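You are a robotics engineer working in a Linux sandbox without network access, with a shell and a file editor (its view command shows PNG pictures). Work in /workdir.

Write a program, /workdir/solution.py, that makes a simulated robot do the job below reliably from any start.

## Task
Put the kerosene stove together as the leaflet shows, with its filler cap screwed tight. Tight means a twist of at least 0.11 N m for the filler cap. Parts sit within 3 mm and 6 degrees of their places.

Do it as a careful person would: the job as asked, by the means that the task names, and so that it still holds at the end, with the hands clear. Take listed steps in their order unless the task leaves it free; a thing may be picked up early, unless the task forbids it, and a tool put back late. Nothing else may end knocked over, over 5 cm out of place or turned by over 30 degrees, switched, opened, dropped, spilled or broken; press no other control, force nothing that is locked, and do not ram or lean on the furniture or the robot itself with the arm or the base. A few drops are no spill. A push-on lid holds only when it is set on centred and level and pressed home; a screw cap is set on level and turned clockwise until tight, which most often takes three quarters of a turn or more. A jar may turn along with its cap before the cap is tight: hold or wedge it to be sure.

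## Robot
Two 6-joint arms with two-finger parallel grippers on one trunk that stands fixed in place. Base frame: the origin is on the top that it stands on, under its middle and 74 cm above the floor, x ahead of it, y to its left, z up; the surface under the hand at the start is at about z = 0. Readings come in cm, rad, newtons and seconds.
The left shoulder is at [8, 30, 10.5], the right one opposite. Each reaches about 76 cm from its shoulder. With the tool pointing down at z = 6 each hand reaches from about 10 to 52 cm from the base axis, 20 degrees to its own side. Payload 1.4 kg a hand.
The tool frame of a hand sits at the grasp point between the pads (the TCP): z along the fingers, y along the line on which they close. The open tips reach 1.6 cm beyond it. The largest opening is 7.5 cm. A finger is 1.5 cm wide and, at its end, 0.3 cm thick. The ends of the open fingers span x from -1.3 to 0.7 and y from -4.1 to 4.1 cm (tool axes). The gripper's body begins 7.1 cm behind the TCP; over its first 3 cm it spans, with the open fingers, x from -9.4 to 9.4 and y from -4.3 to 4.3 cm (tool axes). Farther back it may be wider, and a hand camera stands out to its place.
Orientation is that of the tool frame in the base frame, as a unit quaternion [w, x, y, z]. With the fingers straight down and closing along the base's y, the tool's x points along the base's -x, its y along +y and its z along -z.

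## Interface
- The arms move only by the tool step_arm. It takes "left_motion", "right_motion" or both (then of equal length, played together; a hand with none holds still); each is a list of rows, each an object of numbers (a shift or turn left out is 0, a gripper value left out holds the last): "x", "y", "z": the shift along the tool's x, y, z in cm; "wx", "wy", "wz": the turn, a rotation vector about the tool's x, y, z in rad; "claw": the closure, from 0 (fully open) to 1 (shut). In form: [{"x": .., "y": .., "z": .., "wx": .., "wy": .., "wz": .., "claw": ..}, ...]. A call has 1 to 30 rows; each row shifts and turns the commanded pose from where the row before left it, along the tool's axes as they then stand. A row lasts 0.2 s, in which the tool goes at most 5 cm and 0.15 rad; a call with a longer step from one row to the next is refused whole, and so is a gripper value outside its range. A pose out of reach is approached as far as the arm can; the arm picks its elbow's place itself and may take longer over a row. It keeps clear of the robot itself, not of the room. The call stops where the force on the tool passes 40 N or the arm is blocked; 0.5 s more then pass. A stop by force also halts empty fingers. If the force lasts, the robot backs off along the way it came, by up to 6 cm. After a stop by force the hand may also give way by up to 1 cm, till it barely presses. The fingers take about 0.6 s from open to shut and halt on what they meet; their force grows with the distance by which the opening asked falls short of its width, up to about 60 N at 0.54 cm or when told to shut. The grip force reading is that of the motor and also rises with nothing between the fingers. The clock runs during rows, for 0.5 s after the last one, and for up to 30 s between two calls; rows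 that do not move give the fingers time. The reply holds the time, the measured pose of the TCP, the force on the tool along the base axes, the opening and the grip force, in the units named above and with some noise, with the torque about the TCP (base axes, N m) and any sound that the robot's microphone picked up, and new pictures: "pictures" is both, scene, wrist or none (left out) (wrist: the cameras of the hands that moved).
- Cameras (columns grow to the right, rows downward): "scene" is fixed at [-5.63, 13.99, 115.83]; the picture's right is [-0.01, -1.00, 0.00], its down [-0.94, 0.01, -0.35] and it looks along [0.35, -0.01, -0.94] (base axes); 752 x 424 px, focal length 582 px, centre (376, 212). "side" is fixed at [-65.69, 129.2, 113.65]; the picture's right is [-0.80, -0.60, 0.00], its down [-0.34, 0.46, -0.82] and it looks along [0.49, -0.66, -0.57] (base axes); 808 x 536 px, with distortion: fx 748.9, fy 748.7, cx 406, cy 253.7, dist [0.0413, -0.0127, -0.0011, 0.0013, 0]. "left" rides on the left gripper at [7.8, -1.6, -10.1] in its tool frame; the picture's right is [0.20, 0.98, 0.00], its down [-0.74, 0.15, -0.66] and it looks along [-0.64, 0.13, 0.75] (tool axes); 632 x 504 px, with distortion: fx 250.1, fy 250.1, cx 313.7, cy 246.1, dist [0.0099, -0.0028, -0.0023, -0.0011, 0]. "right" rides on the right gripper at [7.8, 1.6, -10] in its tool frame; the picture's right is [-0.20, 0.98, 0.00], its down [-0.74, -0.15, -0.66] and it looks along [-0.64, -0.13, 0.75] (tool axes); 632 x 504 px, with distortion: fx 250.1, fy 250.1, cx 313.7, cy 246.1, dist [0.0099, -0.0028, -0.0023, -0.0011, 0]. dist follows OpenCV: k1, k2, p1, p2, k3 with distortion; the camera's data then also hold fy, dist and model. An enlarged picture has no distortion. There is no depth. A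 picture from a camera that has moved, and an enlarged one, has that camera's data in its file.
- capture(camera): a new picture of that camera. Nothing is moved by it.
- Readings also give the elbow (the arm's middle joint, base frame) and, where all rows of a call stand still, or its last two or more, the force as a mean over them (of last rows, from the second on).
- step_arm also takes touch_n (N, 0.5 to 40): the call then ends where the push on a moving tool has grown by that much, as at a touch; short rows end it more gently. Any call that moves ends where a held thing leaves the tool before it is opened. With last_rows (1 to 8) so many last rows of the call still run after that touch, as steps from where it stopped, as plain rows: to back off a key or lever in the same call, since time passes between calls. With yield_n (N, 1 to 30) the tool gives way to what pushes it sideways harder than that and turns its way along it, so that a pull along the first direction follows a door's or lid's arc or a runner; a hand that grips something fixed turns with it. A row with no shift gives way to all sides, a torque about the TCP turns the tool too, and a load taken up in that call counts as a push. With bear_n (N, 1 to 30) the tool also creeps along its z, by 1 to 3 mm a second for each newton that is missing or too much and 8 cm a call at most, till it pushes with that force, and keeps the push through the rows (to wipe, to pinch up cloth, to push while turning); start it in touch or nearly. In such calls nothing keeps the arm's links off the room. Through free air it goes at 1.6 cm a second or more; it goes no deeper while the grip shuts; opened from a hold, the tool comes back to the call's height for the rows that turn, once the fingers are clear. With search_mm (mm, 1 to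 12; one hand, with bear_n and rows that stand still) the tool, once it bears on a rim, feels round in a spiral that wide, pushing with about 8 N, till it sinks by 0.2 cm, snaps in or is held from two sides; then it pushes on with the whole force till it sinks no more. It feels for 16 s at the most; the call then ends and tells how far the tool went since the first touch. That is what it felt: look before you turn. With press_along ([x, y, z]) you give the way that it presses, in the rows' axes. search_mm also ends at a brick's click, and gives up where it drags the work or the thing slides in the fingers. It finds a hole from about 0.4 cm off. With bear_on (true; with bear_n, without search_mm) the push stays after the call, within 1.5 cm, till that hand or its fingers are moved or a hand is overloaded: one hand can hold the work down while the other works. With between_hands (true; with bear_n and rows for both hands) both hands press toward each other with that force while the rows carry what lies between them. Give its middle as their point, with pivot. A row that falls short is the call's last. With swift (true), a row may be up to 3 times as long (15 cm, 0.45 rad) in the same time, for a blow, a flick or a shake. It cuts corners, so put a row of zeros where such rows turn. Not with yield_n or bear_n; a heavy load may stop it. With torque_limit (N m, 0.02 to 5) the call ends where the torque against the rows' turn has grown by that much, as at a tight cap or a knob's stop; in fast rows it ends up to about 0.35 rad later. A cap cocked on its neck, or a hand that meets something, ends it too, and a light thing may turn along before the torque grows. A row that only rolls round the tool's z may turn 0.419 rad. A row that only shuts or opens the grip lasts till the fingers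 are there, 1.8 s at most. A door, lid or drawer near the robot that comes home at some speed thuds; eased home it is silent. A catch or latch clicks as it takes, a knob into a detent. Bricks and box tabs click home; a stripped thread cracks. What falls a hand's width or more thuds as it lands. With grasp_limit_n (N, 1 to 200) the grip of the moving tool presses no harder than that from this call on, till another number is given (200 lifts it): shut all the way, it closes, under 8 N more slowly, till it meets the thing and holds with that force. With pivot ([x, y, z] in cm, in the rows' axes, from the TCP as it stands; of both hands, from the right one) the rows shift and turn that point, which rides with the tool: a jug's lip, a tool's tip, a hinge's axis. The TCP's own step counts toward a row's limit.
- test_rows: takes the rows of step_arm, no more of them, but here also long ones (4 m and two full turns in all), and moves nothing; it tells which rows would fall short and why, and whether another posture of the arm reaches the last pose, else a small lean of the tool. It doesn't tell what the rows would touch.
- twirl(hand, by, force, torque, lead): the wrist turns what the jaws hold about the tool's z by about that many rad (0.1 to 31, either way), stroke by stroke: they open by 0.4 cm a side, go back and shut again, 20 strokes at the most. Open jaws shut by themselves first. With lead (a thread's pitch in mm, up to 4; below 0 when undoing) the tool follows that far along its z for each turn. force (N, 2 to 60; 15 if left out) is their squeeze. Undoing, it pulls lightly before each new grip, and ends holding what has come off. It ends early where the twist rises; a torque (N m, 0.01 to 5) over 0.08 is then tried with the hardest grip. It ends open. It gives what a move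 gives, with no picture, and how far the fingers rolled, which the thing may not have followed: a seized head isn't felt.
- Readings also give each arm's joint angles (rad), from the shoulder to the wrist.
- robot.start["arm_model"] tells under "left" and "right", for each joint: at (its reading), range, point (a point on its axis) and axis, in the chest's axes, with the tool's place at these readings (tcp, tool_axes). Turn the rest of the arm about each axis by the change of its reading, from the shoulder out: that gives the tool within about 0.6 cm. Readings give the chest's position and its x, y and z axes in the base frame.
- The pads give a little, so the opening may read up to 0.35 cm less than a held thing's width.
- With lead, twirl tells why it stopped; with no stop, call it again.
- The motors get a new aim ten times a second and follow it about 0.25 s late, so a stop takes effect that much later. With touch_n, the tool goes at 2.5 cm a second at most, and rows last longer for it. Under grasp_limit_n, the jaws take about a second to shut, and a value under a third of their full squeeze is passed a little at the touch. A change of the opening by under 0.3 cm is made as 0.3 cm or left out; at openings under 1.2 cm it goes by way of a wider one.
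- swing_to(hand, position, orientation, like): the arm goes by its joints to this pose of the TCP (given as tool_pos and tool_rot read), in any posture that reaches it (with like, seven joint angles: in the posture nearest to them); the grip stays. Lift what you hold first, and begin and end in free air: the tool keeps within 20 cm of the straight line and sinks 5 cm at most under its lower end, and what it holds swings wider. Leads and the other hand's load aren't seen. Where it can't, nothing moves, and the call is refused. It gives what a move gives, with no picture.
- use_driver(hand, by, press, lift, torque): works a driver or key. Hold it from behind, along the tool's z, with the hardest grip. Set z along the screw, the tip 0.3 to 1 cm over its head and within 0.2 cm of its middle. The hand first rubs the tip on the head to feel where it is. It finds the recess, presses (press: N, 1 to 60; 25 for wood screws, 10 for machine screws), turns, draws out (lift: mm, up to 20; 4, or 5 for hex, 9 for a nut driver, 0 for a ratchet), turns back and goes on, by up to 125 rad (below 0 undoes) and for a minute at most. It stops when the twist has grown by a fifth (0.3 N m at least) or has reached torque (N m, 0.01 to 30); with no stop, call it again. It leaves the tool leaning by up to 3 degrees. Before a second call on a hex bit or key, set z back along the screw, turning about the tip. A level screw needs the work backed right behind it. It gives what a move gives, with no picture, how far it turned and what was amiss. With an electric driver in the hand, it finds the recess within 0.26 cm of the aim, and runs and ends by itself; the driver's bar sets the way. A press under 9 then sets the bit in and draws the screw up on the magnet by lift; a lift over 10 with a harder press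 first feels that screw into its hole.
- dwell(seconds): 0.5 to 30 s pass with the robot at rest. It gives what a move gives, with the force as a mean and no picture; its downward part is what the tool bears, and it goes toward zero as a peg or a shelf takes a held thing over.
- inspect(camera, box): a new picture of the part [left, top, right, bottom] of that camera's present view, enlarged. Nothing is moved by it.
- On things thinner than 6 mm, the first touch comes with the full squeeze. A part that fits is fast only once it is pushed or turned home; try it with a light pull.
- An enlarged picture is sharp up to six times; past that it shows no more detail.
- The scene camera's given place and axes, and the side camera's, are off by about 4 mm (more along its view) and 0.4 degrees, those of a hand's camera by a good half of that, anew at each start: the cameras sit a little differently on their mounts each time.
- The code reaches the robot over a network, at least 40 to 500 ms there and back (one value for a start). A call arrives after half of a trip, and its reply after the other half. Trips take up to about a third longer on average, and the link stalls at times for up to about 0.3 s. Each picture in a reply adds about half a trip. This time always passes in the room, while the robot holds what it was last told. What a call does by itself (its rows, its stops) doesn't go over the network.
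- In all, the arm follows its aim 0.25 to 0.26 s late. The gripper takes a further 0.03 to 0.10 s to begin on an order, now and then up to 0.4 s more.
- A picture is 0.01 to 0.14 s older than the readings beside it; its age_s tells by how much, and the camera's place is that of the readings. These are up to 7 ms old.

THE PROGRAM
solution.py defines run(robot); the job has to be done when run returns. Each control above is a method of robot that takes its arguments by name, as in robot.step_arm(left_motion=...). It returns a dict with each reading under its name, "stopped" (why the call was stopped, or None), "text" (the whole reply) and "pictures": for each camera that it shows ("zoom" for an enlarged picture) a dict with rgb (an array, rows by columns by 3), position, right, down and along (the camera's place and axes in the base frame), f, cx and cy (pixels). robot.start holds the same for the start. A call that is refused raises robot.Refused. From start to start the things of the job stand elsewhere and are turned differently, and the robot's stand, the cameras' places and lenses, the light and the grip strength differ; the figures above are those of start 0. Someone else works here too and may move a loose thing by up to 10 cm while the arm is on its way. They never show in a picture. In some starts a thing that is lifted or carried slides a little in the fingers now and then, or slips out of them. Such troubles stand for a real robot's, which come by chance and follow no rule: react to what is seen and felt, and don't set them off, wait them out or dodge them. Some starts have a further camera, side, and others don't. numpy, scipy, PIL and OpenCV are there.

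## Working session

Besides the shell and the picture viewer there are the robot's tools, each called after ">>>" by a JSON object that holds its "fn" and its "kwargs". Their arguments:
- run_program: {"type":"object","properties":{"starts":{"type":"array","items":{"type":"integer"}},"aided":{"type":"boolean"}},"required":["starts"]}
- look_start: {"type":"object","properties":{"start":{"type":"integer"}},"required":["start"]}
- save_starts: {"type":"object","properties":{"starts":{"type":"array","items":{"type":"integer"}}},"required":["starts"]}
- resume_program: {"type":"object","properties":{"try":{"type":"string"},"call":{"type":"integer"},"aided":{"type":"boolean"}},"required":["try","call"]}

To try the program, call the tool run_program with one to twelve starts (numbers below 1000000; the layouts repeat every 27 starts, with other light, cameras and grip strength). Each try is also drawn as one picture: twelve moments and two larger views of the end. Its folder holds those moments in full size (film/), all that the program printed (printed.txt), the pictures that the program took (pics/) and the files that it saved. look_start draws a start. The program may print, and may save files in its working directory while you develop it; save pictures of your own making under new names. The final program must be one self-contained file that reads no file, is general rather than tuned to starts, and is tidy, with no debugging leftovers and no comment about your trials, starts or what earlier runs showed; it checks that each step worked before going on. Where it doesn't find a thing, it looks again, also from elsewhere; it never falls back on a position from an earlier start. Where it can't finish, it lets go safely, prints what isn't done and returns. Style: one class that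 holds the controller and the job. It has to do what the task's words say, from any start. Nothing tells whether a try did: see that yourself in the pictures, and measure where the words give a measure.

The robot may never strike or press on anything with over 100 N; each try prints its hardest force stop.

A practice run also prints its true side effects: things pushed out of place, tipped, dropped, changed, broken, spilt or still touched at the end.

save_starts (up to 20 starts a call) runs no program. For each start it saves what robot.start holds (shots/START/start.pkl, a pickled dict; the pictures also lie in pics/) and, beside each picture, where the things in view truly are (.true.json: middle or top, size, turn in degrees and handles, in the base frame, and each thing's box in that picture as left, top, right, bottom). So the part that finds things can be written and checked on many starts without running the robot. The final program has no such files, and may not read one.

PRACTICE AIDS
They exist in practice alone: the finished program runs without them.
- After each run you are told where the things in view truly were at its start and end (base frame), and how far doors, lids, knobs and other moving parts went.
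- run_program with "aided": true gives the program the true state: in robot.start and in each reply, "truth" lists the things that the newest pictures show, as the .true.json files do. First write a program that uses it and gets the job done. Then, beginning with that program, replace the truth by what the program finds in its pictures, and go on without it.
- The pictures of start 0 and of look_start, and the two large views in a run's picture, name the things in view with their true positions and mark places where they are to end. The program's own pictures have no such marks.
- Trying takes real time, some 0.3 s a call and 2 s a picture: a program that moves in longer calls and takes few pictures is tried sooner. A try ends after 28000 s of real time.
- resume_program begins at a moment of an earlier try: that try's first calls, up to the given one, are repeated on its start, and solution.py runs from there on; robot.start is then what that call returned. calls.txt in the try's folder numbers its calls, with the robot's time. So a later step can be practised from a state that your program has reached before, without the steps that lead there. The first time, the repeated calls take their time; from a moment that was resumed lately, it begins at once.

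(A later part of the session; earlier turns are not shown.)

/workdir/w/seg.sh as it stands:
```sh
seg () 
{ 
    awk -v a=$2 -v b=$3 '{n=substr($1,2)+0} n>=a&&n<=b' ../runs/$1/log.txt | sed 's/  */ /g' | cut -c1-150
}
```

```bash
cd /workdir/w; sed -n 1,420p src/a_base.py
```

```text
"""Puts the kerosene stove together with two arms.

Every thing on the table is a known shape.  Its outline is matched to the edges in the
pictures, and one Kalman filter holds the poses of all things together with the errors
of the arms and cameras.  Lengths are in cm, angles in rad, poses are 4x4 matrices.
"""
from contextlib import suppress
from itertools import product

import cv2
import numpy as np
from scipy.optimize import linear_sum_assignment
from scipy.sparse.csgraph import dijkstra
from scipy.spatial.transform import Rotation

cv2.setNumThreads(1)


class Record:
    """A bundle of named values."""

    def __init__(self, **values):
        self.__dict__.update(values)


# ---------------------------------------------------------------- poses

def turn(axis, angle):
    """Turn about x, y or z (0, 1, 2); an array of angles gives an array of poses."""
    angle = np.asarray(angle, float)
    out = np.zeros(angle.shape + (4, 4))
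    a, b = (axis + 1) % 3, (axis + 2) % 3
    out[..., axis, axis] = out[..., 3, 3] = 1
    out[..., a, a] = out[..., b, b] = np.cos(angle)
    out[..., b, a] = np.sin(angle)
    out[..., a, b] = -np.sin(angle)
    return out


def shift(x=0.0, y=0.0, z=0.0):
    out = np.eye(4)
    out[:3, 3] = x, y, z
    return out


def planar(x, y, yaw=0.0, z=0.0):
    return shift(x, y, z) @ turn(2, yaw)


def inverse(pose):
    return np.linalg.inv(pose)


def to_pose(step):
    """Pose of a step given as rotation vector and shift."""
    out = shift(*step[3:])
    out[:3, :3] = Rotation.from_rotvec(step[:3]).as_matrix()
    return out


def to_step(pose):
    return np.concatenate([Rotation.from_matrix(pose[..., :3, :3]).as_rotvec(), pose[..., :3, 3]], -1)


def apply(pose, points):
    return np.asarray(points, float) @ np.swapaxes(pose[..., :3, :3], -1, -2) + (
        pose[..., None, :3, 3] if pose.ndim > 2 else pose[:3, 3])


def adjoint(pose):
    """Carries a small step from the pose's own axes into those it is given in."""
    out = np.zeros((6, 6))
    out[:3, :3] = out[3:, 3:] = pose[:3, :3]
    out[3:, :3] = np.cross(pose[:3, 3], pose[:3, :3].T).T
    return out


def lean(pose):
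    """Angle between a pose's z axis and the vertical."""
    return np.arccos(np.clip(pose[..., 2, 2], -1, 1))


def polar(radius, angle):
    return radius * np.cos(angle), radius * np.sin(angle)


def length(vectors):
    return np.linalg.norm(vectors, axis=-1)


# ---------------------------------------------------------------- the arms

SHOULDER = {"left": (6.0, 30.0, 10.5), "right": (6.0, -30.0, 10.5)}
SHOULDER_OFFSET, UPPER_ARM, FOREARM, ELBOW_BEND, WRIST = 2.0, 26.4, 25.224, 0.2402, 7.4
TOOL = (4.4, 0.0, 16.63)
JOINT_AXES = (2, 1, 1, 1, 0, 2)
JOINT_LOW = np.array([-2.58, -1.536, 0.4, -1.536, -1.45, -2.059])
JOINT_HIGH = np.array([2.58, 2.059, 3.0, 1.536, 1.45, 2.059])
JOINT_GIVE = np.array([0.01, 0.01, 0.016, 0.083, 0.09, 0.12]) / 100
JOINT_SCATTER = np.array([0.002, 0.002, 0.002, 0.0015, 0.0012, 0.0015])
JOINT_PLAY = 0.003
ENCODER_STEP = np.radians(0.1)
TUCKED = np.array([0.0, -0.45, 1.45, 1.4, 0.0, 0.0])
PARKED = {"left": np.array([2.35, 0.1, 1.3, 1.2, 0.0, 0.0]), "right": np.array([-2.35, 0.1, 1.3, 1.2, 0.0, 0.0])}
FULL_OPENING = 7.5
ROW_SHIFT, ROW_TURN = 4.95, 0.148


def links(stand, joints):
    """Frames of the six links and of the tool of an arm on this stand, for one posture or an array of them."""
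    q = np.moveaxis(np.asarray(joints, float), -1, 0)
    base = stand @ turn(2, q[0])
    upper = base @ shift(SHOULDER_OFFSET) @ turn(1, q[1])
    fore = upper @ shift(z=UPPER_ARM) @ turn(1, q[2] - ELBOW_BEND)
    pitch = fore @ shift(z=FOREARM) @ turn(1, q[3] + ELBOW_BEND)
    yaw = pitch @ shift(z=WRIST) @ turn(0, q[4])
    roll = yaw @ turn(2, q[5])
    return base, upper, fore, pitch, yaw, roll, roll @ shift(*TOOL)


def tool_pose(stand, joints):
    return links(stand, joints)[-1]


def joint_screws(stand, joints):
    """The small step of the hand, in base axes, that each joint makes."""
    return np.stack([adjoint(frame)[:, axis] for frame, axis in zip(links(stand, joints), JOINT_AXES)], 1)


def solve_joints(stand, pose):
    """Joint angles for tool poses; not a number where a pose is too far away."""
    pose = inverse(stand) @ pose
    wrist = pose[..., :3, 3] - pose[..., :3, :3] @ TOOL
    pan = np.arctan2(wrist[..., 1], wrist[..., 0])
    local = turn(2, -pan) @ pose
    pitch = np.arctan2(local[..., 0, 2], local[..., 2, 2])
    pitch = (pitch + 1.5) % (2 * np.pi) - 1.5
    yaw = -np.arcsin(np.clip(local[..., 1, 2], -1, 1))
    rest = turn(0, -yaw) @ turn(1, -pitch) @ local
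    out = length(wrist[..., :2]) - SHOULDER_OFFSET - WRIST * np.sin(pitch)
    up = wrist[..., 2] - WRIST * np.cos(pitch)
    cosine = (out ** 2 + up ** 2 - UPPER_ARM ** 2 - FOREARM ** 2) / (2 * UPPER_ARM * FOREARM)
    bend = np.arccos(np.where(abs(cosine) < 1, cosine, np.nan))
    upper = np.arctan2(out, up) - np.arctan2(FOREARM * np.sin(bend), UPPER_ARM + FOREARM * np.cos(bend))
    elbow = bend + ELBOW_BEND
    return np.stack([pan, upper, elbow, pitch - upper - elbow, yaw,
                     np.arctan2(rest[..., 1, 0], rest[..., 0, 0])], -1)


def joint_room(joints):
    """Distance of postures from the nearest joint stop."""
    return np.nan_to_num(np.minimum(joints - JOINT_LOW, JOINT_HIGH - joints).min(-1), nan=-1.0)


def gravity_load(joints):
    """Rough share of the arm's weight on shoulder, elbow and wrist."""
    _, upper, fore, pitch, _, _, tool = links(np.eye(4), joints)
    ahead = [*polar(1, joints[0]), 0]
    shoulder, elbow, wrist = (frame[:3, 3] @ ahead for frame in (upper, fore, pitch))
    hand = apply(tool, (-3, 0, -13)) @ ahead
    return np.array([hand + 0.8 * wrist + 1.5 * elbow - 3.3 * shoulder,
                     hand + 0.6 * wrist - 1.6 * elbow, hand - wrist]) / 30


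def joint_lag(joints):
    """How far friction holds each joint behind its command."""
    return np.array([0.0052, 0.0033 + 0.004 * abs(gravity_load(joints)[0]), 0.0095, 0.008, 0.006, 0.0065])


def read_tool(reply, side):
    pose = shift(*reply[side + "_tool_pos"])
    pose[:3, :3] = Rotation.from_quat(np.roll(reply[side + "_tool_rot"], -1)).as_matrix()
    return pose


def read_joints(reply, side):
    angles = reply[side + "_joint angles"]
    sign = -1 if side == "left" else 1
    return np.array([sign * angles[0], angles[1], angles[3], angles[4],
                     sign * (angles[5] - np.pi / 2), sign * angles[6]])


def wrist_reach(joints):
    """Distance of the wrist from the axis of the arm's base; near zero, rows cannot steer the arm."""
    upper, fore, pitch = np.moveaxis(np.cumsum(joints[..., 1:4], -1), -1, 0)
    return SHOULDER_OFFSET + UPPER_ARM * np.sin(upper) + FOREARM * np.sin(fore - ELBOW_BEND) + WRIST * np.sin(pitch)


def raised(stand, joints, height):
    """A posture with the hand so much higher, and as little turned as the joints allow."""
    above = solve_joints(stand, shift(z=height) @ tool_pose(stand, joints))
    if np.isnan(above).any() or wrist_reach(above) < 6:
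        above = joints - (0, height / 45, 0, 0, 0, 0)
    return np.clip(above, np.minimum(JOINT_LOW + 0.08, joints), np.maximum(JOINT_HIGH - 0.08, joints))


def densely(postures, step):
    return np.vstack([postures[:1]] + [np.linspace(a, b, int(abs(b - a).max() / step) + 2)[1:]
                                       for a, b in zip(postures, postures[1:])])


def shortest_way(stops, is_clear):
    """The postures that lead from the first of these to the second by clear legs, or None."""
    stops = stops[is_clear(stops) | (np.arange(len(stops)) < 2)]
    lengths = length((stops[:, None] - stops) * (1.5, 1.5, 1.5, 1, 1, 0.6)) + 0.2
    checked = set()
    for _ in range(250):
        following = dijkstra(lengths, indices=1, return_predecessors=True)[1]
        if following[0] < 0:
            break
        way = [0]
        while way[-1] != 1:
            way.append(following[way[-1]])
        for leg in sorted(set(zip(way, way[1:])) - checked):
            if not is_clear(densely(stops[list(leg)], 0.025)).all():
                lengths[leg] = lengths[leg[::-1]] = np.inf
                break
            checked.add(leg)
        else:
            return stops[way[1:]]
    return None


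def paced(stand, postures, pace):
    """Postures for successive rows along a way, starting and ending gently; pace 1 is the top speed."""
    dense = densely(postures, 0.03)
    poses = tool_pose(stand, dense)
    steps = to_step(inverse(poses[:-1]) @ poses[1:])
    effort = np.maximum(length(steps[:, :3]) / ROW_TURN, length(steps[:, 3:]) / ROW_SHIFT) / pace
    effort = np.cumsum(np.r_[0, np.maximum(effort, abs(np.diff(dense, axis=0)).max(1) / 0.3) + 1e-9])
    count = int(effort[-1] + 1 + min(effort[-1], 2))
    speeds = np.minimum(np.minimum(np.arange(1, count + 1) / 2, np.arange(count, 0, -1) / 3), 1)
    reached = np.cumsum(np.r_[0, speeds]) / speeds.sum() * effort[-1]
    return np.stack([np.interp(reached, effort, joint) for joint in dense.T], 1)


def rows_between(start, end):
    """Rows of step_arm that take the commanded pose from one place to another."""
    step = to_step(inverse(start) @ end)
    count = int(max(length(step[:3]) / ROW_TURN, length(step[3:]) / ROW_SHIFT)) + 1
    poses = np.array([to_pose(step * k / count) for k in range(count + 1)])
    return [dict(zip(("wx", "wy", "wz", "x", "y", "z"), row.tolist())) for row in to_step(inverse(poses[:-1]) @ poses[1:])]


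# ---------------------------------------------------------------- shapes

def make_shape(rings=(), lines=(), rods=(), solids=(), boxes=(), spacing=0.25):
    """A thing in its own axes.

    Edges: rings (x, y, r, z), lines (start, end), sides of rods (x, y, r, z0, z1).
    Matter: solids (x, y, inner r, outer r, z0, z1), boxes (pose, half sizes).
    """
    points, tangents = [np.zeros((0, 3))], [np.zeros((0, 3))]
    for x, y, radius, z in rings:
        angles = np.linspace(0, 2 * np.pi, int(np.clip(2 * np.pi * radius / spacing, 16, 72)), endpoint=False)
        points.append(np.c_[(*polar(radius, angles), 0 * angles)] + (x, y, z))
        tangents.append(np.c_[(*polar(1, angles + np.pi / 2), 0 * angles)])
    for start, end in lines:
        on_line, along = sample_line(start, end, spacing)
        points.append(on_line)
        tangents.append(along)
    solids = np.array(solids, float).reshape(-1, 6)
    pieces = [np.vstack([np.c_[(*polar(outer, np.arange(12) * np.pi / 6), np.full(12, z))] + (x, y, 0)
                         for z in (z0, z1)]) for x, y, _, outer, z0, z1 in solids]
    pieces += [apply(pose, np.array(list(product((-1, 1), repeat=3))) * half) for pose, half in boxes]
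    hull = np.vstack(pieces or points)
    return Record(points=np.vstack(points), tangents=np.vstack(tangents), rods=rods, solids=solids, boxes=boxes,
                  spacing=spacing, pieces=pieces, hull=hull, radius=length(hull[:, :2]).max(), height=hull[:, 2].max())


def sample_line(start, end, spacing):
    span = np.subtract(end, start, dtype=float)
    count = int(np.clip(length(span) / spacing, 2, 30))
    return start + (np.arange(count)[:, None] + 0.5) / count * span, np.tile(span / length(span), (count, 1))


def frame_lines(half_x, half_y, z, pose=np.eye(4)):
    corners = apply(pose, [(half_x * a, half_y * b, z) for a, b in ((-1, -1), (1, -1), (1, 1), (-1, 1))])
    return list(zip(corners, np.roll(corners, 1, 0)))


def block_lines(half_x, half_y, height):
    posts = [((half_x * a, half_y * b, 0), (half_x * a, half_y * b, height)) for a, b in product((-1, 1), repeat=2)]
    return frame_lines(half_x, half_y, 0) + frame_lines(half_x, half_y, height) + posts


def block(half_x, half_y, z0, z1, pose=np.eye(4)):
    return pose @ shift(z=(z0 + z1) / 2), np.array([half_x, half_y, (z1 - z0) / 2])


def sleeve_shape(inner, outer, height):
    return make_shape(rings=[(0, 0, r, z) for r in (inner, outer) for z in (0, height)],
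                      rods=[(0, 0, outer, 0, height)], solids=[(0, 0, inner, outer, 0, height)])


def rack_shape(half_x, half_y, height):
    return make_shape(lines=block_lines(half_x, half_y, height), boxes=[block(half_x, half_y, 0, height)], spacing=0.5)


def finger_shape(opening):
    """The outline of the two fingers as the hand's camera sees it."""
    lines = []
    for side in (-1, 1):
        corners = [(x, side * (opening / 2 + y), z) for x, y, z in FINGER_OUTLINE]
        lines += list(zip(corners, corners[1:]))
    return make_shape(lines=lines)


FINGER_OUTLINE = ((-4.19, 0, -3.6), (-1.65, 0, 0.19), (-0.44, 0, 1.57), (0.58, 0, 1.6), (0.72, 0.23, 1.49),
                  (0.86, 0.64, -1.39), (1.01, 1.73, -4.4))
FINGER_TIP = 1.6

TANK_TOP, BURNER_FLOOR, BURNER_TOP, NECK_TOP, SOCKET_TOP = 6.07, 8.58, 8.7, 10.4, 9.14
CAP_LOOSE, CAP_TIGHT = 10.05, 9.63
FILLER = (0.0, -10.13)
WICK_HOLES = [polar(4.26, np.radians(22.5 + 45 * k)) for k in range(8)]
SOCKETS = [polar(9.93, np.radians(90 + 120 * k)) for k in range(3)]
SLOTS = [turn(2, np.radians(30 + 120 * k)) @ shift(9.33) for k in range(3)]
WICK_RACK_HOLES = [(3.6 * (i - 1.5), 4.4 * (j - 0.5)) for j in range(2) for i in range(4)]
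LEG_RACK_HOLES = [(4.0 * (i - 1), 0.0) for i in range(3)]
RACK_FLOOR = 0.82
LEAFLET_BOARD = shift(z=0.5) @ turn(1, -np.radians(60)) @ shift(14.8)

SHAPES = {
    "tank": make_shape(
        rings=[(0, 0, 12, 6.07), (0, 0, 8.04, 6.07), (0, 0, 8.04, 8.7), (0, 0, 7.05, 9.41), (0, 0, 7.33, 8.7),
               (0, 0, 5.22, 9.38), (0, 0, 5.49, 8.7), (0, 0, 2.18, 9.64), (0, 0, 2.42, 8.7),
               (*FILLER, 0.78, NECK_TOP), (*FILLER, 1.38, 9.33)]
        + [(*at, 0.65, 8.62) for at in WICK_HOLES]
        + [(*at, r, z) for at in SOCKETS for r, z in ((1.13, SOCKET_TOP), (0.72, 9.05))],
        rods=[(*at, 1.13, 6.07, SOCKET_TOP) for at in SOCKETS + [FILLER]],
        solids=[(0, 0, 0, 12, 0, 6.07), (0, 0, 0, 8.04, 6, 8.6), (0, 0, 7.0, 7.1, 8.5, 9.41),
                (0, 0, 5.17, 5.27, 8.5, 9.38), (0, 0, 0, 2.18, 8.5, 9.64), (*FILLER, 0, 1.0, 6, NECK_TOP),
                (*FILLER, 0, 1.38, 9.1, 9.33)] + [(*at, 0, 1.13, 6, 9.02) for at in SOCKETS]),
    "plate": make_shape(
        rings=[(0, 0, 12.5, 2.1), (0, 0, 12.2, 2.1), (0, 0, 12.5, 0), (0, 0, 6.55, 0.5), (0, 0, 6.55, 0)]
        + [(*at, 0.5, 0.5) for at in SOCKETS],
        lines=[line for slot in SLOTS for half in ((2.26, 0.68), (2.56, 0.97)) for line in frame_lines(*half, 1.26, slot)],
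        solids=[(0, 0, 12.2, 12.5, 0, 2.1), (0, 0, 6.55, 12.5, 0, 0.5)],
        boxes=[block(2.56, 0.97, 0.4, 1.26, slot) for slot in SLOTS], spacing=0.35),
    "drum": sleeve_shape(7.52, 7.8, 7.8),
    "wide sleeve": sleeve_shape(5.63, 5.92, 9.8),
    "narrow sleeve": sleeve_shape(2.53, 2.82, 11.4),
    "spreader": make_shape(rings=[(0, 0, 3.58, 1.3), (0, 0, 0.79, 1.47), (0, 0, 0.7, 2.97)],
                           rods=[(0, 0, 0.79, 1.47, 2.8)],
                           solids=[(0, 0, 0, 3.58, 1.0, 1.3), (0, 0, 0, 0.79, 0, 2.9), (0, 0, 0, 2.3, 0, 1.0)]),
    "cap": make_shape(rings=[(0, 0, 1.52, 1.46), (0, 0, 1.57, 0)], rods=[(0, 0, 1.57, 0, 1.3)],
                      solids=[(0, 0, 0, 1.57, 0, 1.4)], spacing=0.2),
    "wick tube": make_shape(rings=[(0, 0, 0.6, 0), (0, 0, 0.59, 5.55), (0, 0, 0.47, 6.22)],
                            rods=[(0, 0, 0.6, 0, 5.55), (0, 0, 0.5, 5.6, 6.2)],
                            solids=[(0, 0, 0, 0.6, 0, 5.55), (0, 0, 0, 0.5, 5.4, 6.2)], spacing=0.15),
    "leg": make_shape(rings=[(0, 0, 0.7, 0), (0, 0, 0.7, 13.45), (0, 0, 0.4, 13.45)],
                      rods=[(0, 0, 0.7, 0, 13.45), (0, 0, 0.4, 13.45, 14.3)],
                      solids=[(0, 0, 0, 0.7, 0, 13.45), (0, 0, 0, 0.38, 13.3, 14.7)], spacing=0.2),
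    "support": make_shape(lines=block_lines(2.15, 0.56, 3.3) + frame_lines(1.97, 0.36, 3.6),
                          boxes=[block(2.15, 0.56, 0, 3.3), block(1.97, 0.36, 3.2, 3.6)], spacing=0.2),
    "wick rack": rack_shape(7.4, 4.0, 2.4),
    "leg rack": rack_shape(6.2, 2.7, 3.4),
    "leaflet": make_shape(lines=frame_lines(14.8, 20.7, 0, LEAFLET_BOARD),
                          boxes=[block(14.8, 20.7, -0.4, 0, LEAFLET_BOARD)], spacing=0.8),
    "wall": make_shape(boxes=[block(5, 150, 0, 150, shift(23))]),
    "trunk": make_shape(
        solids=[(0, 0, 0, 5.2, 0, 4.5), (0, 0, 0, 4.0, 4, 11.5), (-16, 0, 0, 2, 53, 70)]
        + [(x, y, 0, 4.2, 0, 14) for x, y, _ in SHOULDER.values()],
        boxes=[block(1.7, 1.7, 0, 47, shift(z=10) @ turn(1, -0.35)), block(5, 7, 60, 72, shift(-11))]
        + [block(3.8, 10.2, 0, 0.8, shift(x, y)) for x, y, _ in SHOULDER.values()]),
}
# The room around the robot's body that its own guard does not let the arms enter.
GUARDED = make_shape(
    solids=[(0, 0, 0, 5.3, -9, 5), (0, 0, 0, 3.3, 0, 9.4)] + [(x, y, 0, 3.6, 0, 15.6) for x, y, _ in SHOULDER.values()],
    boxes=[block(1.5, 1.3, 0, 50, shift(z=10) @ turn(1, -0.35))]
    + [block(3.5, 10.9, -9, 5.8, shift(x, y)) for x, y, _ in SHOULDER.values()])
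WEIGHTS = {"plate": 2.8, "drum": 1.8, "wide sleeve": 1.3, "narrow sleeve": 0.7, "spreader": 0.6, "leg": 0.5,
           "support": 1.1, "wick tube": 0.15, "cap": 0.3}


def arm_shape(stand, joints):
    """An arm as it hides things and as the other arm has to avoid it."""
    _, upper, fore, pitch, _, _, tool = links(stand, joints)
    return make_shape(boxes=[block(4, 4, -3, UPPER_ARM + 3, upper), block(5, 3.5, -3, FOREARM + 3, fore),
                             block(7, 4, -3, WRIST + 3, pitch @ shift(-3)), block(9.8, 4.5, -17, 1.6, tool)])


def outline(shape, eye):
    """Points and directions of a shape's edges for an eye given in the shape's axes."""
    points, tangents = [shape.points], [shape.tangents]
    for x, y, radius, z0, z1 in shape.rods:
        toward = eye[:2] - (x, y)
        for side in (-1, 1) if length(toward) > radius else ():
            dx, dy = polar(radius, np.arctan2(toward[1], toward[0]) + side * np.arccos(radius / length(toward)))
            on_line, along = sample_line((x + dx, y + dy, z0), (x + dx, y + dy, z1), shape.spacing)
            points.append(on_line)
            tangents.append(along)
    return np.vstack(points), np.vstack(tangents)


def hidden_by(shape, points, eye, skin=0.03):
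    """Which points the shape's matter hides from the eye (all in the shape's axes)."""
    rays = eye - points
    hidden = np.zeros(len(points), bool)
    if len(shape.solids):
        x, y, inner, outer, z0, z1 = shape.solids.T
        rise = np.where(abs(rays[:, 2:]) < 1e-6, 1e-6, rays[:, 2:])
        ends = (z0 + skin - points[:, 2:]) / rise, (z1 - skin - points[:, 2:]) / rise
        near, far = np.maximum(np.minimum(*ends), 0), np.minimum(np.maximum(*ends), 1)
        dx, dy = points[:, :1] - x, points[:, 1:2] - y
        a = rays[:, :1] ** 2 + rays[:, 1:2] ** 2 + 1e-9
        b = dx * rays[:, :1] + dy * rays[:, 1:2]
        least, first, last = (a * u * u + 2 * b * u + dx * dx + dy * dy for u in (np.clip(-b / a, near, far), near, far))
        hidden |= ((near < far) & (least < (outer - skin) ** 2) & (np.maximum(first, last) > (inner + skin) ** 2)).any(1)
    for pose, half in shape.boxes:
        start, ray = apply(inverse(pose), points), rays @ pose[:3, :3]
        ray = np.where(abs(ray) < 1e-6, 1e-6, ray)
        ends = (skin - half - start) / ray, (half - skin - start) / ray
        hidden |= np.maximum(np.minimum(*ends).max(1), 0) < np.minimum(np.maximum(*ends).min(1), 1)
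    return hidden


def distance_to(shape, points):
    """Signed distance from points in the shape's axes to its matter."""
```

```bash
cd /workdir/w; . ./seg.sh; seg 014_start14 455 500; cat t27.py; cat rp.py
```

```text
[455] see support True share 0.76 shown 0.44 sur 2 rank 0 [-0.03 -0.05 0. 0.12 -0.27 0.11]
[455] see plate True share 0.67 shown 0.22 sur 11 rank 0 [-0.05 0.01 -0.03 0.75 -1.1 -0.19]
[455] see wide sleeve True share 0.90 shown 0.11 sur 1 rank 0 [ 0. 0. 0. -0.23 0.07 -0.06]
[455] see spreader True share 0.52 shown 0.17 sur 0 rank 0 [-0. 0. 0. -0.06 -0.02 0.01]
[455] miss [ 0.06 0.11 -0.04 -0.27 -0.34 -3.15]
[456] miss [ 0.07 0.05 -0.03 0.09 -0.02 -1. ]
[457] dip [ 0.01 -0.04 -0.02 -2.12 1.01 -2.18] F [0.5, -1.4, 2.9]
[458] down [ 0.05 0.06 -0.02 -1.66 0.67 -0.73] F [3.0, 0.0, 2.6]
[461] see plate True share 0.64 shown 0.31 sur 1 rank 0 [-0.01 0.02 0.03 -0.33 -0.06 -0.18]
[461] see drum True share 0.82 shown 0.13 sur 1 rank 0 [ 0. -0.01 -0. 0.32 0.2 -0.06]
[461] see wide sleeve True share 0.90 shown 0.19 sur 1 rank 0 [-0. 0. -0. 0.2 0.09 0. ]
[461] see spreader True share 0.73 shown 0.19 sur 0 rank 0 [ 0. -0. 0. 0.1 0.07 0.01]
[461] see leg False share 0.41 shown 0.11 sur 0 rank 0 [ 0.01 0.01 0. -0.13 0.08 0.01]
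[461] see support True share 0.58 shown 0.79 sur 1 rank 0 [-0.1 0.04 -0.09 -0.12 0.18 0.94]
[461] seated [-0.09 0.04 -0.09 -0.08 0.15 0.87] felt 0.73 True
[461] ===== support left 4.53 tilt 0.65 w 4.3 t 650.5 
[463] check tank 0.0 0.0 0.0
[463] check leg rack 0.86 0.13 0.23
[463] check support 0.92 0.92 3.53
[463] check support 0.0 0.0 0.0
[465] see support True share 0.92 shown 0.91 sur 5 rank 0 [-0.02 0.02 -0.06 -0.29 -0.06 1.46]
[465] see support True share 0.92 shown 0.91 sur 1 rank 0 [ 0. 0. -0.03 -0. 0.34 0.28]
[466] miss [ 0.03 0.03 0.01 -0.29 0.41 -0.73]
[467] width 4.32 51.7 astray [-0.03 -0.03 0.01 0.14 0.34 0.8 ]
[468] lifted 1.5 1.98 4.32
[470] see support True share 0.75 shown 0.71 sur 7 rank 0 [ 0.08 0.01 -0.04 -0.17 0.25 1.59]
[470] see plate True share 0.77 shown 0.54 sur 1 rank 0 [-0.02 -0. -0. 0.49 -0.46 -0.49]
[470] see wide sleeve True share 0.74 shown 0.23 sur 1 rank 0 [ 0.01 -0. -0. 0.33 -0.07 -0.13]
[470] see spreader True share 0.72 shown 1.00 sur 1 rank 0 [ 0. 0. 0. 0.18 -0.01 -0.07]
[470] see leg False share 0.42 shown 0.11 sur 0 rank 0 [-0.01 -0. 0.01 -0.06 0.12 -0.02]
[472] see support True share 0.92 shown 0.73 sur 2 rank 0 [ 0.01 0.01 -0.05 -0.11 0.48 0.35]
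[472] see plate True share 0.79 shown 0.30 sur 1 rank 0 [-0.02 0. 0.01 0.02 -0.35 -0.03]
[472] see wide sleeve True share 0.81 shown 0.14 sur 1 rank 0 [ 0. -0. -0. 0.17 -0.11 0.16]
[472] see spreader True share 0.86 shown 0.43 sur 0 rank 0 [-0. -0.01 0. 0.04 0. 0.11]
[472] see leg True share 0.77 shown 0.12 sur 0 rank 0 [-0.01 -0. 0. -0.01 0.03 -0.03]
[472] miss [ 0.02 0.04 0.02 0.08 0.35 -3.27]
[473] miss [ 0.01 -0.02 0.05 0.15 0.76 -1. ]
[474] miss [-0.03 -0.02 0.06 -0.25 -0.17 -0.44]
[475] dip [ 0.05 0.24 -0.03 -5.87 0.55 -10.33] F [2.3, -1.1, 7.5]
[477] see support True share 0.88 shown 0.72 sur 1 rank 0 [ 0. 0.01 -0.02 -0.08 0.24 0.11]
[477] see plate True share 0.81 shown 0.32 sur 1 rank 0 [ 0.02 0.01 0.01 -0.3 0.31 0.34]
[477] see wide sleeve True share 0.71 shown 0.14 sur 1 rank 0 [-0. -0. -0. 0.21 -0.12 0.18]
[477] see spreader True share 0.93 shown 0.37 sur 1 rank 0 [-0.01 -0.01 0. 0.13 0.07 0.05]
[477] see leg True share 0.77 shown 0.12 sur 0 rank 0 [-0.01 -0. 0. -0.01 0.04 -0.02]
[477] miss [ 0.06 0.17 0.01 -4.83 0.84 -1.54]
[478] miss [-0. 0.02 0.06 -0.98 -0.13 -0.09]
[479] miss [-0.02 0.01 0.01 -0.95 -0.46 0.02]
[480] miss [-0.01 -0.08 -0.03 0.63 -0.84 1.26]
[481] miss [ 0.02 -0.05 -0.03 0.77 -0.21 -1.17]
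[482] miss [ 0.03 -0.1 0.01 0.25 0.37 0.25]
[483] dip [ 0.1 0.1 0.09 -5.73 2.36 -9.56] F [0.6, 0.4, 5.2]
[485] see support True share 0.80 shown 0.72 sur 1 rank 0 [-0.02 0. -0.01 -0.05 0.01 0.13]
[485] see plate True share 0.70 shown 0.27 sur 8 rank 0 [ 0. 0.02 -0.01 0.53 1.16 -0.14]
[485] see wide sleeve True share 0.69 shown 0.13 sur 5 rank 0 [ 0.01 0.01 0. -0.22 0.34 -0.43]
[485] see spreader True share 0.82 shown 0.37 sur 3 rank 0 [-0.01 0. -0. -0.02 0.18 -0.29]
[485] see leg True share 0.79 shown 0.13 sur 0 rank 0 [-0. 0. 0. -0.04 0.1 -0.02]
[485] miss [ 0.09 0.02 0.11 -2.72 0.84 0.6 ]
[486] miss [ 0.05 -0.04 0.03 0.15 -1. 0.62]
[487] miss [ 0.1 -0.04 0.01 1.18 -0.24 -0.26]
[488] miss [ 0.16 0.04 0.07 -0.38 1.39 -1.65]
[489] miss [ 0.13 -0.02 0.04 0.27 0.57 0.97]
[490] miss [ 0.07 0. 0.1 0.27 -0.25 1.5 ]
[491] dip [ 0.15 0.27 0.06 -6.58 1.95 -10. ] F [-0.7, 0.2, 2.0]
[493] see support True share 0.78 shown 0.72 sur 0 rank 0 [-0.01 -0. -0.01 -0.04 0.01 0.06]
[493] see plate True share 0.69 shown 0.29 sur 2 rank 0 [-0.03 -0. 0.03 0.01 -0.73 -0.3 ]
[493] see wide sleeve True share 0.87 shown 0.13 sur 0 rank 0 [ 0. 0. 0. -0.02 0.07 -0.07]
[493] see spreader True share 0.78 shown 0.34 sur 0 rank 0 [-0. -0. -0. -0.05 0.04 -0.02]
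[493] see leg True share 0.64 shown 0.13 sur 0 rank 0 [-0.01 -0. 0. -0.02 0.04 -0.02]
[493] miss [ 0.17 0.19 0.05 -7.98 2.37 -0.36]
[494] miss [ 0.08 0.1 -0.03 -0.59 -0.21 -1.68]
[495] miss [ 0.06 -0. -0.09 1.24 -0.85 0.98]
[496] miss [ 0.07 -0.04 -0.01 1.24 0.02 1.49]
[497] miss [ 0.09 0.01 -0.01 -0.04 0.24 -1.3 ]
[498] dip [ 0.14 0.23 0.08 -5.11 1.35 -9.89] F [-0.3, -0.1, 5.4]
[500] see support True share 0.82 shown 0.71 sur 0 rank 0 [-0.01 -0. -0.01 0.01 -0.04 0.08]
[500] see plate True share 0.77 shown 0.27 sur 2 rank 0 [ 0.02 -0.01 0.04 -0.05 0.62 0.56]
[500] see wide sleeve True share 0.88 shown 0.13 sur 1 rank 0 [ 0.01 0. 0. -0.1 0.11 -0.13]
[500] see spreader True share 0.84 shown 0.40 sur 1 rank 0 [-0.01 -0.01 -0. -0.25 0.06 0.01]
[500] see leg True share 0.76 shown 0.12 sur 0 rank 0 [-0.01 -0. 0. 0.01 -0.05 -0.01]
[500] miss [ 0.1 0.06 0.12 -3.31 2.57 1.24]
from dbg import *
run=sys.argv[1]; ns=list(map(int,sys.argv[3:])); L=calls(run); fs=[]
for n in ns:
    for c in L[n][2]['pictures']: fs.append((n,picfile(run,n,c)))
mont([f for _,f in fs],int(sys.argv[2]),'/tmp/m.png',labels=[n for n,_ in fs])
"""replay a run through the current code; leaves b in the namespace"""
import sys,io,contextlib,traceback; sys.path.insert(0,'/workdir/w')
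from dbg import *
def replay(run,stop=None,quiet=True,main=None):
    b=StoveBuilder(Replay(run,stop))
    out=io.StringIO()
    with contextlib.redirect_stdout(out if quiet else sys.stdout):
        try:
            if main: main(b)
            else: b.build()
        except (End,Trouble) as e: b.end=e; b.tb=sys.exc_info()[2]
    b.out=out.getvalue()
    return b
def frames(b):
    tb=b.tb; F={}
    while tb: F[tb.tb_frame.f_code.co_name]=tb.tb_frame.f_locals; tb=tb.tb_next
    return F
```

```bash
cd /workdir/w; python3 t27.py 014_start14 2 470 472 477 485; sed -n 420,690p src/a_base.py
```

```text
    """Signed distance from points in the shape's axes to its matter."""
    def outside(beyond):
        return length(np.maximum(beyond, 0)) + np.minimum(beyond.max(-1), 0)

    least = np.full(len(points), np.inf)
    for x, y, inner, outer, z0, z1 in shape.solids:
        radius = np.hypot(points[:, 0] - x, points[:, 1] - y)
        across = np.maximum(radius - outer, inner - radius) if inner else radius - outer
        least = np.minimum(least, outside(np.c_[across, np.maximum(z0 - points[:, 2], points[:, 2] - z1)]))
    for pose, half in shape.boxes:
        least = np.minimum(least, outside(abs(apply(inverse(pose), points)) - half))
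    return least


def hand_balls(opening):
    """Balls (x, y, z, r) in tool axes that cover the gripper."""
    balls = [(x, y, -7.9, 2.2) for x in (-7.8, -4.4, -1.0) for y in (-2.7, 0, 2.7)]
    balls += [(-4.4, 0, z, 3.1) for z in (-11.5, -15, -18.5)] + [(x, 0, -12, 1.4) for x in (0, 2, 4, 6)]
    balls += [(8.5, y, -10.9, 2.0) for y in (-1.7, 1.7)]
    for z, back, thick in FINGER_SECTIONS:
        r = thick / 2
        for x in np.linspace(back + r, 0.8 - r, int((0.8 - back - thick) / max(0.45, 1.4 * r)) + 2):
            balls += [(x, side * (opening / 2 + r), z, r) for side in (-1, 1)]
    return np.array(balls)


def shape_balls(shape, spacing=1.5):
    """Balls that cover the walls of a shape."""
    def levels(low, high):
        return np.linspace(low, high, int((high - low) / spacing) + 2)

    points = [apply(pose, list(product(*(levels(-h, h) for h in half)))) for pose, half in shape.boxes]
    for x, y, inner, outer, z0, z1 in shape.solids:
        for radius, z in product(levels(inner, outer) if outer - inner > 2 else [outer], levels(z0, z1)):
            angles = np.linspace(0, 2 * np.pi, int(2 * np.pi * radius / spacing) + 2)[1:]
            points.append(np.c_[(*polar(radius, angles), 0 * angles)] + (x, y, z))
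    points = np.vstack(points)
    return np.c_[points, np.full(len(points), 0.2)]


def moved_balls(pose, balls):
    centres = apply(pose, balls[:, :3])
    return np.concatenate([centres, np.broadcast_to(balls[:, 3:], centres.shape[:-1] + (1,))], -1)


def arm_balls(stand, joints, in_hand):
    """Balls in base axes that cover an arm and what is in its hand, for each of these postures."""
    _, upper, fore, pitch, _, _, tool = links(stand, joints)
    return np.concatenate([moved_balls(tool, in_hand), moved_balls(pitch, WRIST_BALLS),
                           moved_balls(fore, FOREARM_BALLS), moved_balls(upper, UPPER_ARM_BALLS)], -2)


def body_gap(stand, joints, in_hand):
    """How far an arm keeps from the guarded room around the body, and its hand from its own upper arm."""
    _, upper, *_, tool = links(stand, joints)
    balls = arm_balls(stand, joints, BULKY_BALLS)[..., :-len(UPPER_ARM_BALLS), :]
    gaps = distance_to(GUARDED, balls[..., :3].reshape(-1, 3)).reshape(balls.shape[:-1]) - balls[..., 3]
    near, axis = apply(inverse(upper) @ tool, in_hand[:, :3]), np.array([-3.6, 0, 25.5])
    along = np.clip(near @ axis / (axis @ axis), 0, 1)[..., None] * axis
    return np.minimum(gaps.min(-1), (length(near - along) - in_hand[:, 3] - 4.2).min(-1))


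FINGER_SECTIONS = ((1.45, -0.55, 0.3), (1.0, -0.95, 0.4), (0.45, -1.45, 0.5), (-0.2, -2.1, 0.58), (-0.95, -2.75, 0.68),
                   (-1.8, -3.5, 0.9), (-2.8, -4.5, 1.25), (-4.0, -5.7, 1.7), (-5.3, -8.0, 2.2), (-6.8, -9.7, 2.5))
WRIST_BALLS = np.array([(0, 0, 0, 3.5), (-4.5, 0, 3, 3), (-3.5, 0, WRIST, 3.3), (-7, 0, WRIST, 3.5)])
FOREARM_BALLS = np.array([(-0.08 * (FOREARM - z), 0, z, 4.2) for z in (0, 5, 10, 15, 20)])
UPPER_ARM_BALLS = np.array([(0, 0, z, 3.5) for z in (14, 18, 22)])
BULKY_BALLS = np.array([ball for ball in hand_balls(5.0) if ball[3] > 1 or ball[2] > 1.2])


# ---------------------------------------------------------------- pictures

def camera_pose(picture):
    u, _, v = np.linalg.svd(np.c_[picture["right"], picture["down"], picture["along"]])
    pose = shift(*picture["position"])
    pose[:3, :3] = u @ v
    return pose


def make_view(picture, camera):
    return Record(rgb=picture["rgb"], camera=camera, dist=picture.get("dist"), blocked=None,
                  focal=np.array([picture["f"], picture.get("fy", picture["f"])], float),
                  centre=np.array([picture["cx"], picture["cy"]], float) - 0.5)


def project(view, points):
    """Pixels of points given in the camera's axes."""
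    flat = points[..., :2] / np.maximum(points[..., 2:], 1e-3)
    if view.dist is not None:
        k1, k2, p1, p2 = view.dist[:4]
        x, y = flat[..., 0], flat[..., 1]
        square = np.minimum(x * x + y * y, 4)
        gain = 1 + k1 * square + k2 * square ** 2
        flat = np.stack([x * gain + 2 * p1 * x * y + p2 * (square + 2 * x * x),
                         y * gain + p1 * (square + 2 * y * y) + 2 * p2 * x * y], -1)
    return view.centre + view.focal * flat


def pick_pixels(image, pixels):
    """Image values at an array of rows of pixels."""
    return cv2.remap(image, pixels.astype(np.float32), None, cv2.INTER_LINEAR)


def channel_mean(image):
    return (image[..., 0] + image[..., 1] + image[..., 2]) / 3


def gradients(rgb):
    """Colour gradients along columns and rows, relative to the brightness nearby."""
    image = cv2.GaussianBlur(rgb.astype(np.float32), (0, 0), 0.9)
    level = cv2.blur(channel_mean(image), (31, 31))[..., None] + 25
    return cv2.Sobel(image, -1, 1, 0, scale=1 / 8) / level, cv2.Sobel(image, -1, 0, 1, scale=1 / 8) / level


def edge_field(gx, gy, faint=0.03):
    """Direction of the edges as a doubled angle, of length one at a clear edge."""
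    xx, xy, yy = channel_mean(gx * gx), channel_mean(gx * gy), channel_mean(gy * gy)
    return np.dstack([xx - yy, 2 * xy]) / (xx + yy + faint ** 2)[..., None]


def doubled(normals):
    return np.c_[normals[:, 0] ** 2 - normals[:, 1] ** 2, 2 * normals[:, 0] * normals[:, 1]]


def edge_geometry(view, pose, points, tangents):
    """Pixels and normals of edge points, and how the pixels move with a small step of the pose."""
    pixels = project(view, apply(pose, points))
    moves = np.stack([project(view, apply(pose, points + 1e-3 * axis)) - pixels for axis in np.eye(3)], -1) * 1e3
    along = np.einsum("nij,nj->ni", moves, tangents)
    normals = np.c_[-along[:, 1], along[:, 0]] / (length(along)[:, None] + 1e-9)
    return pixels, normals, np.concatenate([np.cross(points[:, None], moves), moves], -1)


def nearest_edges(grads, pixels, normals, reach):
    """Offset along each normal to the best edge within reach, and that edge's weight."""
    offsets = np.arange(-np.ceil(2 * reach) - 1, np.ceil(2 * reach) + 2) / 2
    line = pixels[:, None] + offsets[:, None] * normals[:, None]
    aside = np.c_[normals[:, 1], -normals[:, 0]][:, None]
    gx, gy = (sum(pick_pixels(grad, line + k * aside) for k in (-1.2, 0, 1.2)) / 3 for grad in grads)
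    across = np.sqrt(channel_mean((gx * normals[:, None, :1] + gy * normals[:, None, 1:]) ** 2))
    whole = np.sqrt(channel_mean(gx * gx + gy * gy))
    middle = across[:, 1:-1]
    peak = (middle >= across[:, :-2]) & (middle > across[:, 2:]) & (middle > 0.012) & (middle > 0.85 * whole[:, 1:-1])
    merit = peak * np.sqrt(middle) * np.exp(-(offsets[1:-1] / reach) ** 2)
    best, rows = merit.argmax(1) + 1, np.arange(len(pixels))
    before, at, after = (across[rows, best + k] for k in (-1, 0, 1))
    found = merit.max(1) > 0
    offset = offsets[best] + 0.25 * (before - after) / np.minimum(before - 2 * at + after, -1e-9)
    return np.where(found, offset, 0), found * np.minimum(at / 0.04, 1)


def search_step(field, pixels, normals, moves, spread):
    """The step of a pose, drawn from its covariance, that lays its outline best on the edges."""
    every = slice(None, None, len(pixels) // 250 + 1)
    pixels, wanted, moves = pixels[every], doubled(normals[every]).astype(np.float32), moves[every]
    root = np.linalg.cholesky(spread)
    scale = np.sqrt(((moves @ root) ** 2).sum((1, 2)).mean())
    slopes = np.concatenate([moves @ root, pixels[..., None]], -1).transpose(1, 0, 2).astype(np.float32)
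    random = np.random.default_rng(0)
    draws = random.normal(size=(int(np.clip(30 * scale ** 2, 300, 5000)), 6)) * 1.4
    for blur in [b for b in (5.0, 3.0) if scale > 2 * b] + [2.0, 1.3, 0.8, 0.8]:
        spots = slopes @ np.c_[draws, np.ones(len(draws))].T.astype(np.float32)
        found = cv2.remap(cv2.GaussianBlur(field, (0, 0), blur), spots[0], spots[1], cv2.INTER_LINEAR)
        merit = (wanted[:, 0] @ found[..., 0] + wanted[:, 1] @ found[..., 1]) / len(wanted)
        best = draws[np.argsort(0.002 * (draws ** 2).sum(1) - merit)[:16]]
        draws = np.vstack([best, np.repeat(best, 40, 0) + random.normal(size=(640, 6)) * min(0.6, blur / scale)])
    return root @ best[0]


def match_outline(view, pose, spread, points, tangents):
    """Fits edge points to a view, starting from a pose in camera axes with the given covariance.

    Returns the step to the best pose, the information gained and the share of points on an edge.
    """
    pixels, normals, moves = edge_geometry(view, pose, points, tangents)
    doubt = np.sqrt(np.einsum("nij,jk,nik->n", moves, spread, moves).mean())
    margin = 3.5 * doubt + 25
    low = np.maximum(pixels.min(0) - margin, 0).astype(int)
    high = (pixels.max(0) + margin).astype(int)
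    grads = gradients(view.rgb[low[1]:high[1], low[0]:high[0]])
    step = search_step(edge_field(*grads), pixels - low, normals, moves, spread) if doubt > 1 else np.zeros(6)
    prior = np.linalg.inv(spread)
    for reach in (3.5, 2.5, 2.0, 1.5, 1.5):
        pixels, normals, moves = edge_geometry(view, pose @ to_pose(step), points, tangents)
        offset, strength = nearest_edges(grads, pixels - low, normals, reach)
        slopes = np.einsum("ni,nij->nj", normals, moves)
        change = np.zeros(6)
        for _ in range(4):
            weight = strength / (1 + ((offset - slopes @ change) / (0.35 * reach)) ** 2)
            information = slopes.T @ (slopes * weight[:, None])
            change = np.linalg.solve(information + prior, slopes.T @ (weight * offset) - prior @ step)
        step = step + change
    share = np.mean(np.sqrt(strength) * (abs(offset - slopes @ change) < 0.9))
    return Record(step=step, information=information, share=share, surprise=step @ prior @ step, count=len(points))


def finger_mask(view, tool, opening):
    """The pixels that the gripper covers; the tool's pose is given in camera axes."""
    bodies = [[(x, y, z) for x in (-9.7, 1.3) for y in (-10, 10) for z in (-5.7, -7.5)]]
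    for side, levels in product((-1, 1), (((1.7, -0.8, 0.35), (-1.2, -3.2, 0.8)), ((-1.2, -3.2, 0.8), (-6, -7.5, 2.9)))):
        bodies.append([(x, side * (opening / 2 + y), z) for z, back, thick in levels for x in (back, 0.85)
                       for y in (0, thick)])
    mask = np.zeros(view.rgb.shape[:2], np.uint8)
    for body in bodies:
        cv2.fillConvexPoly(mask, cv2.convexHull(project(view, apply(tool, body)).round().astype(np.int32)), 1)
    return cv2.dilate(mask, np.ones((5, 5), np.uint8)) > 0


def in_picture(view, pixels, border=4):
    size = np.array(view.rgb.shape[1::-1])
    inside = ((pixels > border) & (pixels < size - 1 - border)).all(-1)
    if view.blocked is not None:
        spot = np.clip(pixels.round(), 0, size - 1).astype(int)
        inside &= ~view.blocked[spot[..., 1], spot[..., 0]]
    return inside


MAP_STEP = 0.3
MAP_X, MAP_Y = np.arange(-18, 90, MAP_STEP), np.arange(-96, 96, MAP_STEP)


def from_above(view, pose, height):
    """A view's picture as a map of the level at this height, at twice the maps' resolution."""
    x, y = np.meshgrid(*(np.linspace(axis[0] - MAP_STEP / 4, axis[-1] + MAP_STEP / 4, len(axis) // 4)
                         for axis in (MAP_X, MAP_Y)))
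    size = 2 * len(MAP_X), 2 * len(MAP_Y)
    points = apply(inverse(pose), np.dstack([x, y, np.full_like(x, height)]))
    pixels = np.where(points[..., 2:] > 0.5 * length(points[..., :2])[..., None], project(view, points), -1e5)
    grid = np.dstack(np.meshgrid(*(np.linspace(0, coarse - 1, fine) for coarse, fine in zip(x.shape[::-1], size))))
    pixels = pick_pixels(pixels.astype(np.float32), grid)
    seen = np.ones(view.rgb.shape[:2], np.uint8) if view.blocked is None else np.uint8(~view.blocked)
    return pick_pixels(view.rgb, pixels), cv2.erode(pick_pixels(seen, pixels), np.ones((7, 7), np.uint8))


def edge_map(view, pose, height):
    """Edge field and colours of a view as seen from above."""
    rgb, seen = from_above(view, pose, height)
    return [cv2.resize(image, (len(MAP_X), len(MAP_Y)), interpolation=cv2.INTER_AREA)
            for image in (edge_field(*gradients(rgb)) * seen[..., None], rgb)]


def level_merit(field, points, tangents, yaw):
    """How well a level outline, turned by yaw, lies on the edges at each place of an edge map."""
    spots = np.round(apply(turn(2, yaw), points)[:, :2] / MAP_STEP).astype(int)
    half, (rows, columns) = abs(spots).max(), field.shape[:2]
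    planes = cv2.split(cv2.copyMakeBorder(field, half, half, half, half, cv2.BORDER_CONSTANT))
    merit = np.zeros((rows, columns), np.float32)
    for (x, y), weights in zip(spots + half, doubled(apply(turn(2, yaw + np.pi / 2), tangents)) / len(points)):
        for plane, weight in zip(planes, weights):
            cv2.scaleAdd(plane[y:y + rows, x:x + columns], weight, merit, merit)
    return merit


def peaks(merit, yaws, count, apart=1.5):
    """Poses on the table at the highest peaks of a merit map."""
    size = int(2 * apart / MAP_STEP) | 1
    rows, columns = np.nonzero((merit >= cv2.dilate(merit, np.ones((size, size), np.uint8))) & (merit > 0.03))
    order = np.argsort(-merit[rows, columns])[:count]
    return [planar(MAP_X[j], MAP_Y[i], yaws[i, j]) for i, j in zip(rows[order], columns[order])]


def paint(mask, points, value):
    """Fills the hull of points of the table in a map."""
    spots = np.round((points[:, :2] - (MAP_X[0], MAP_Y[0])) / MAP_STEP).astype(np.int32)
    cv2.fillConvexPoly(mask, cv2.convexHull(spots), value)
```

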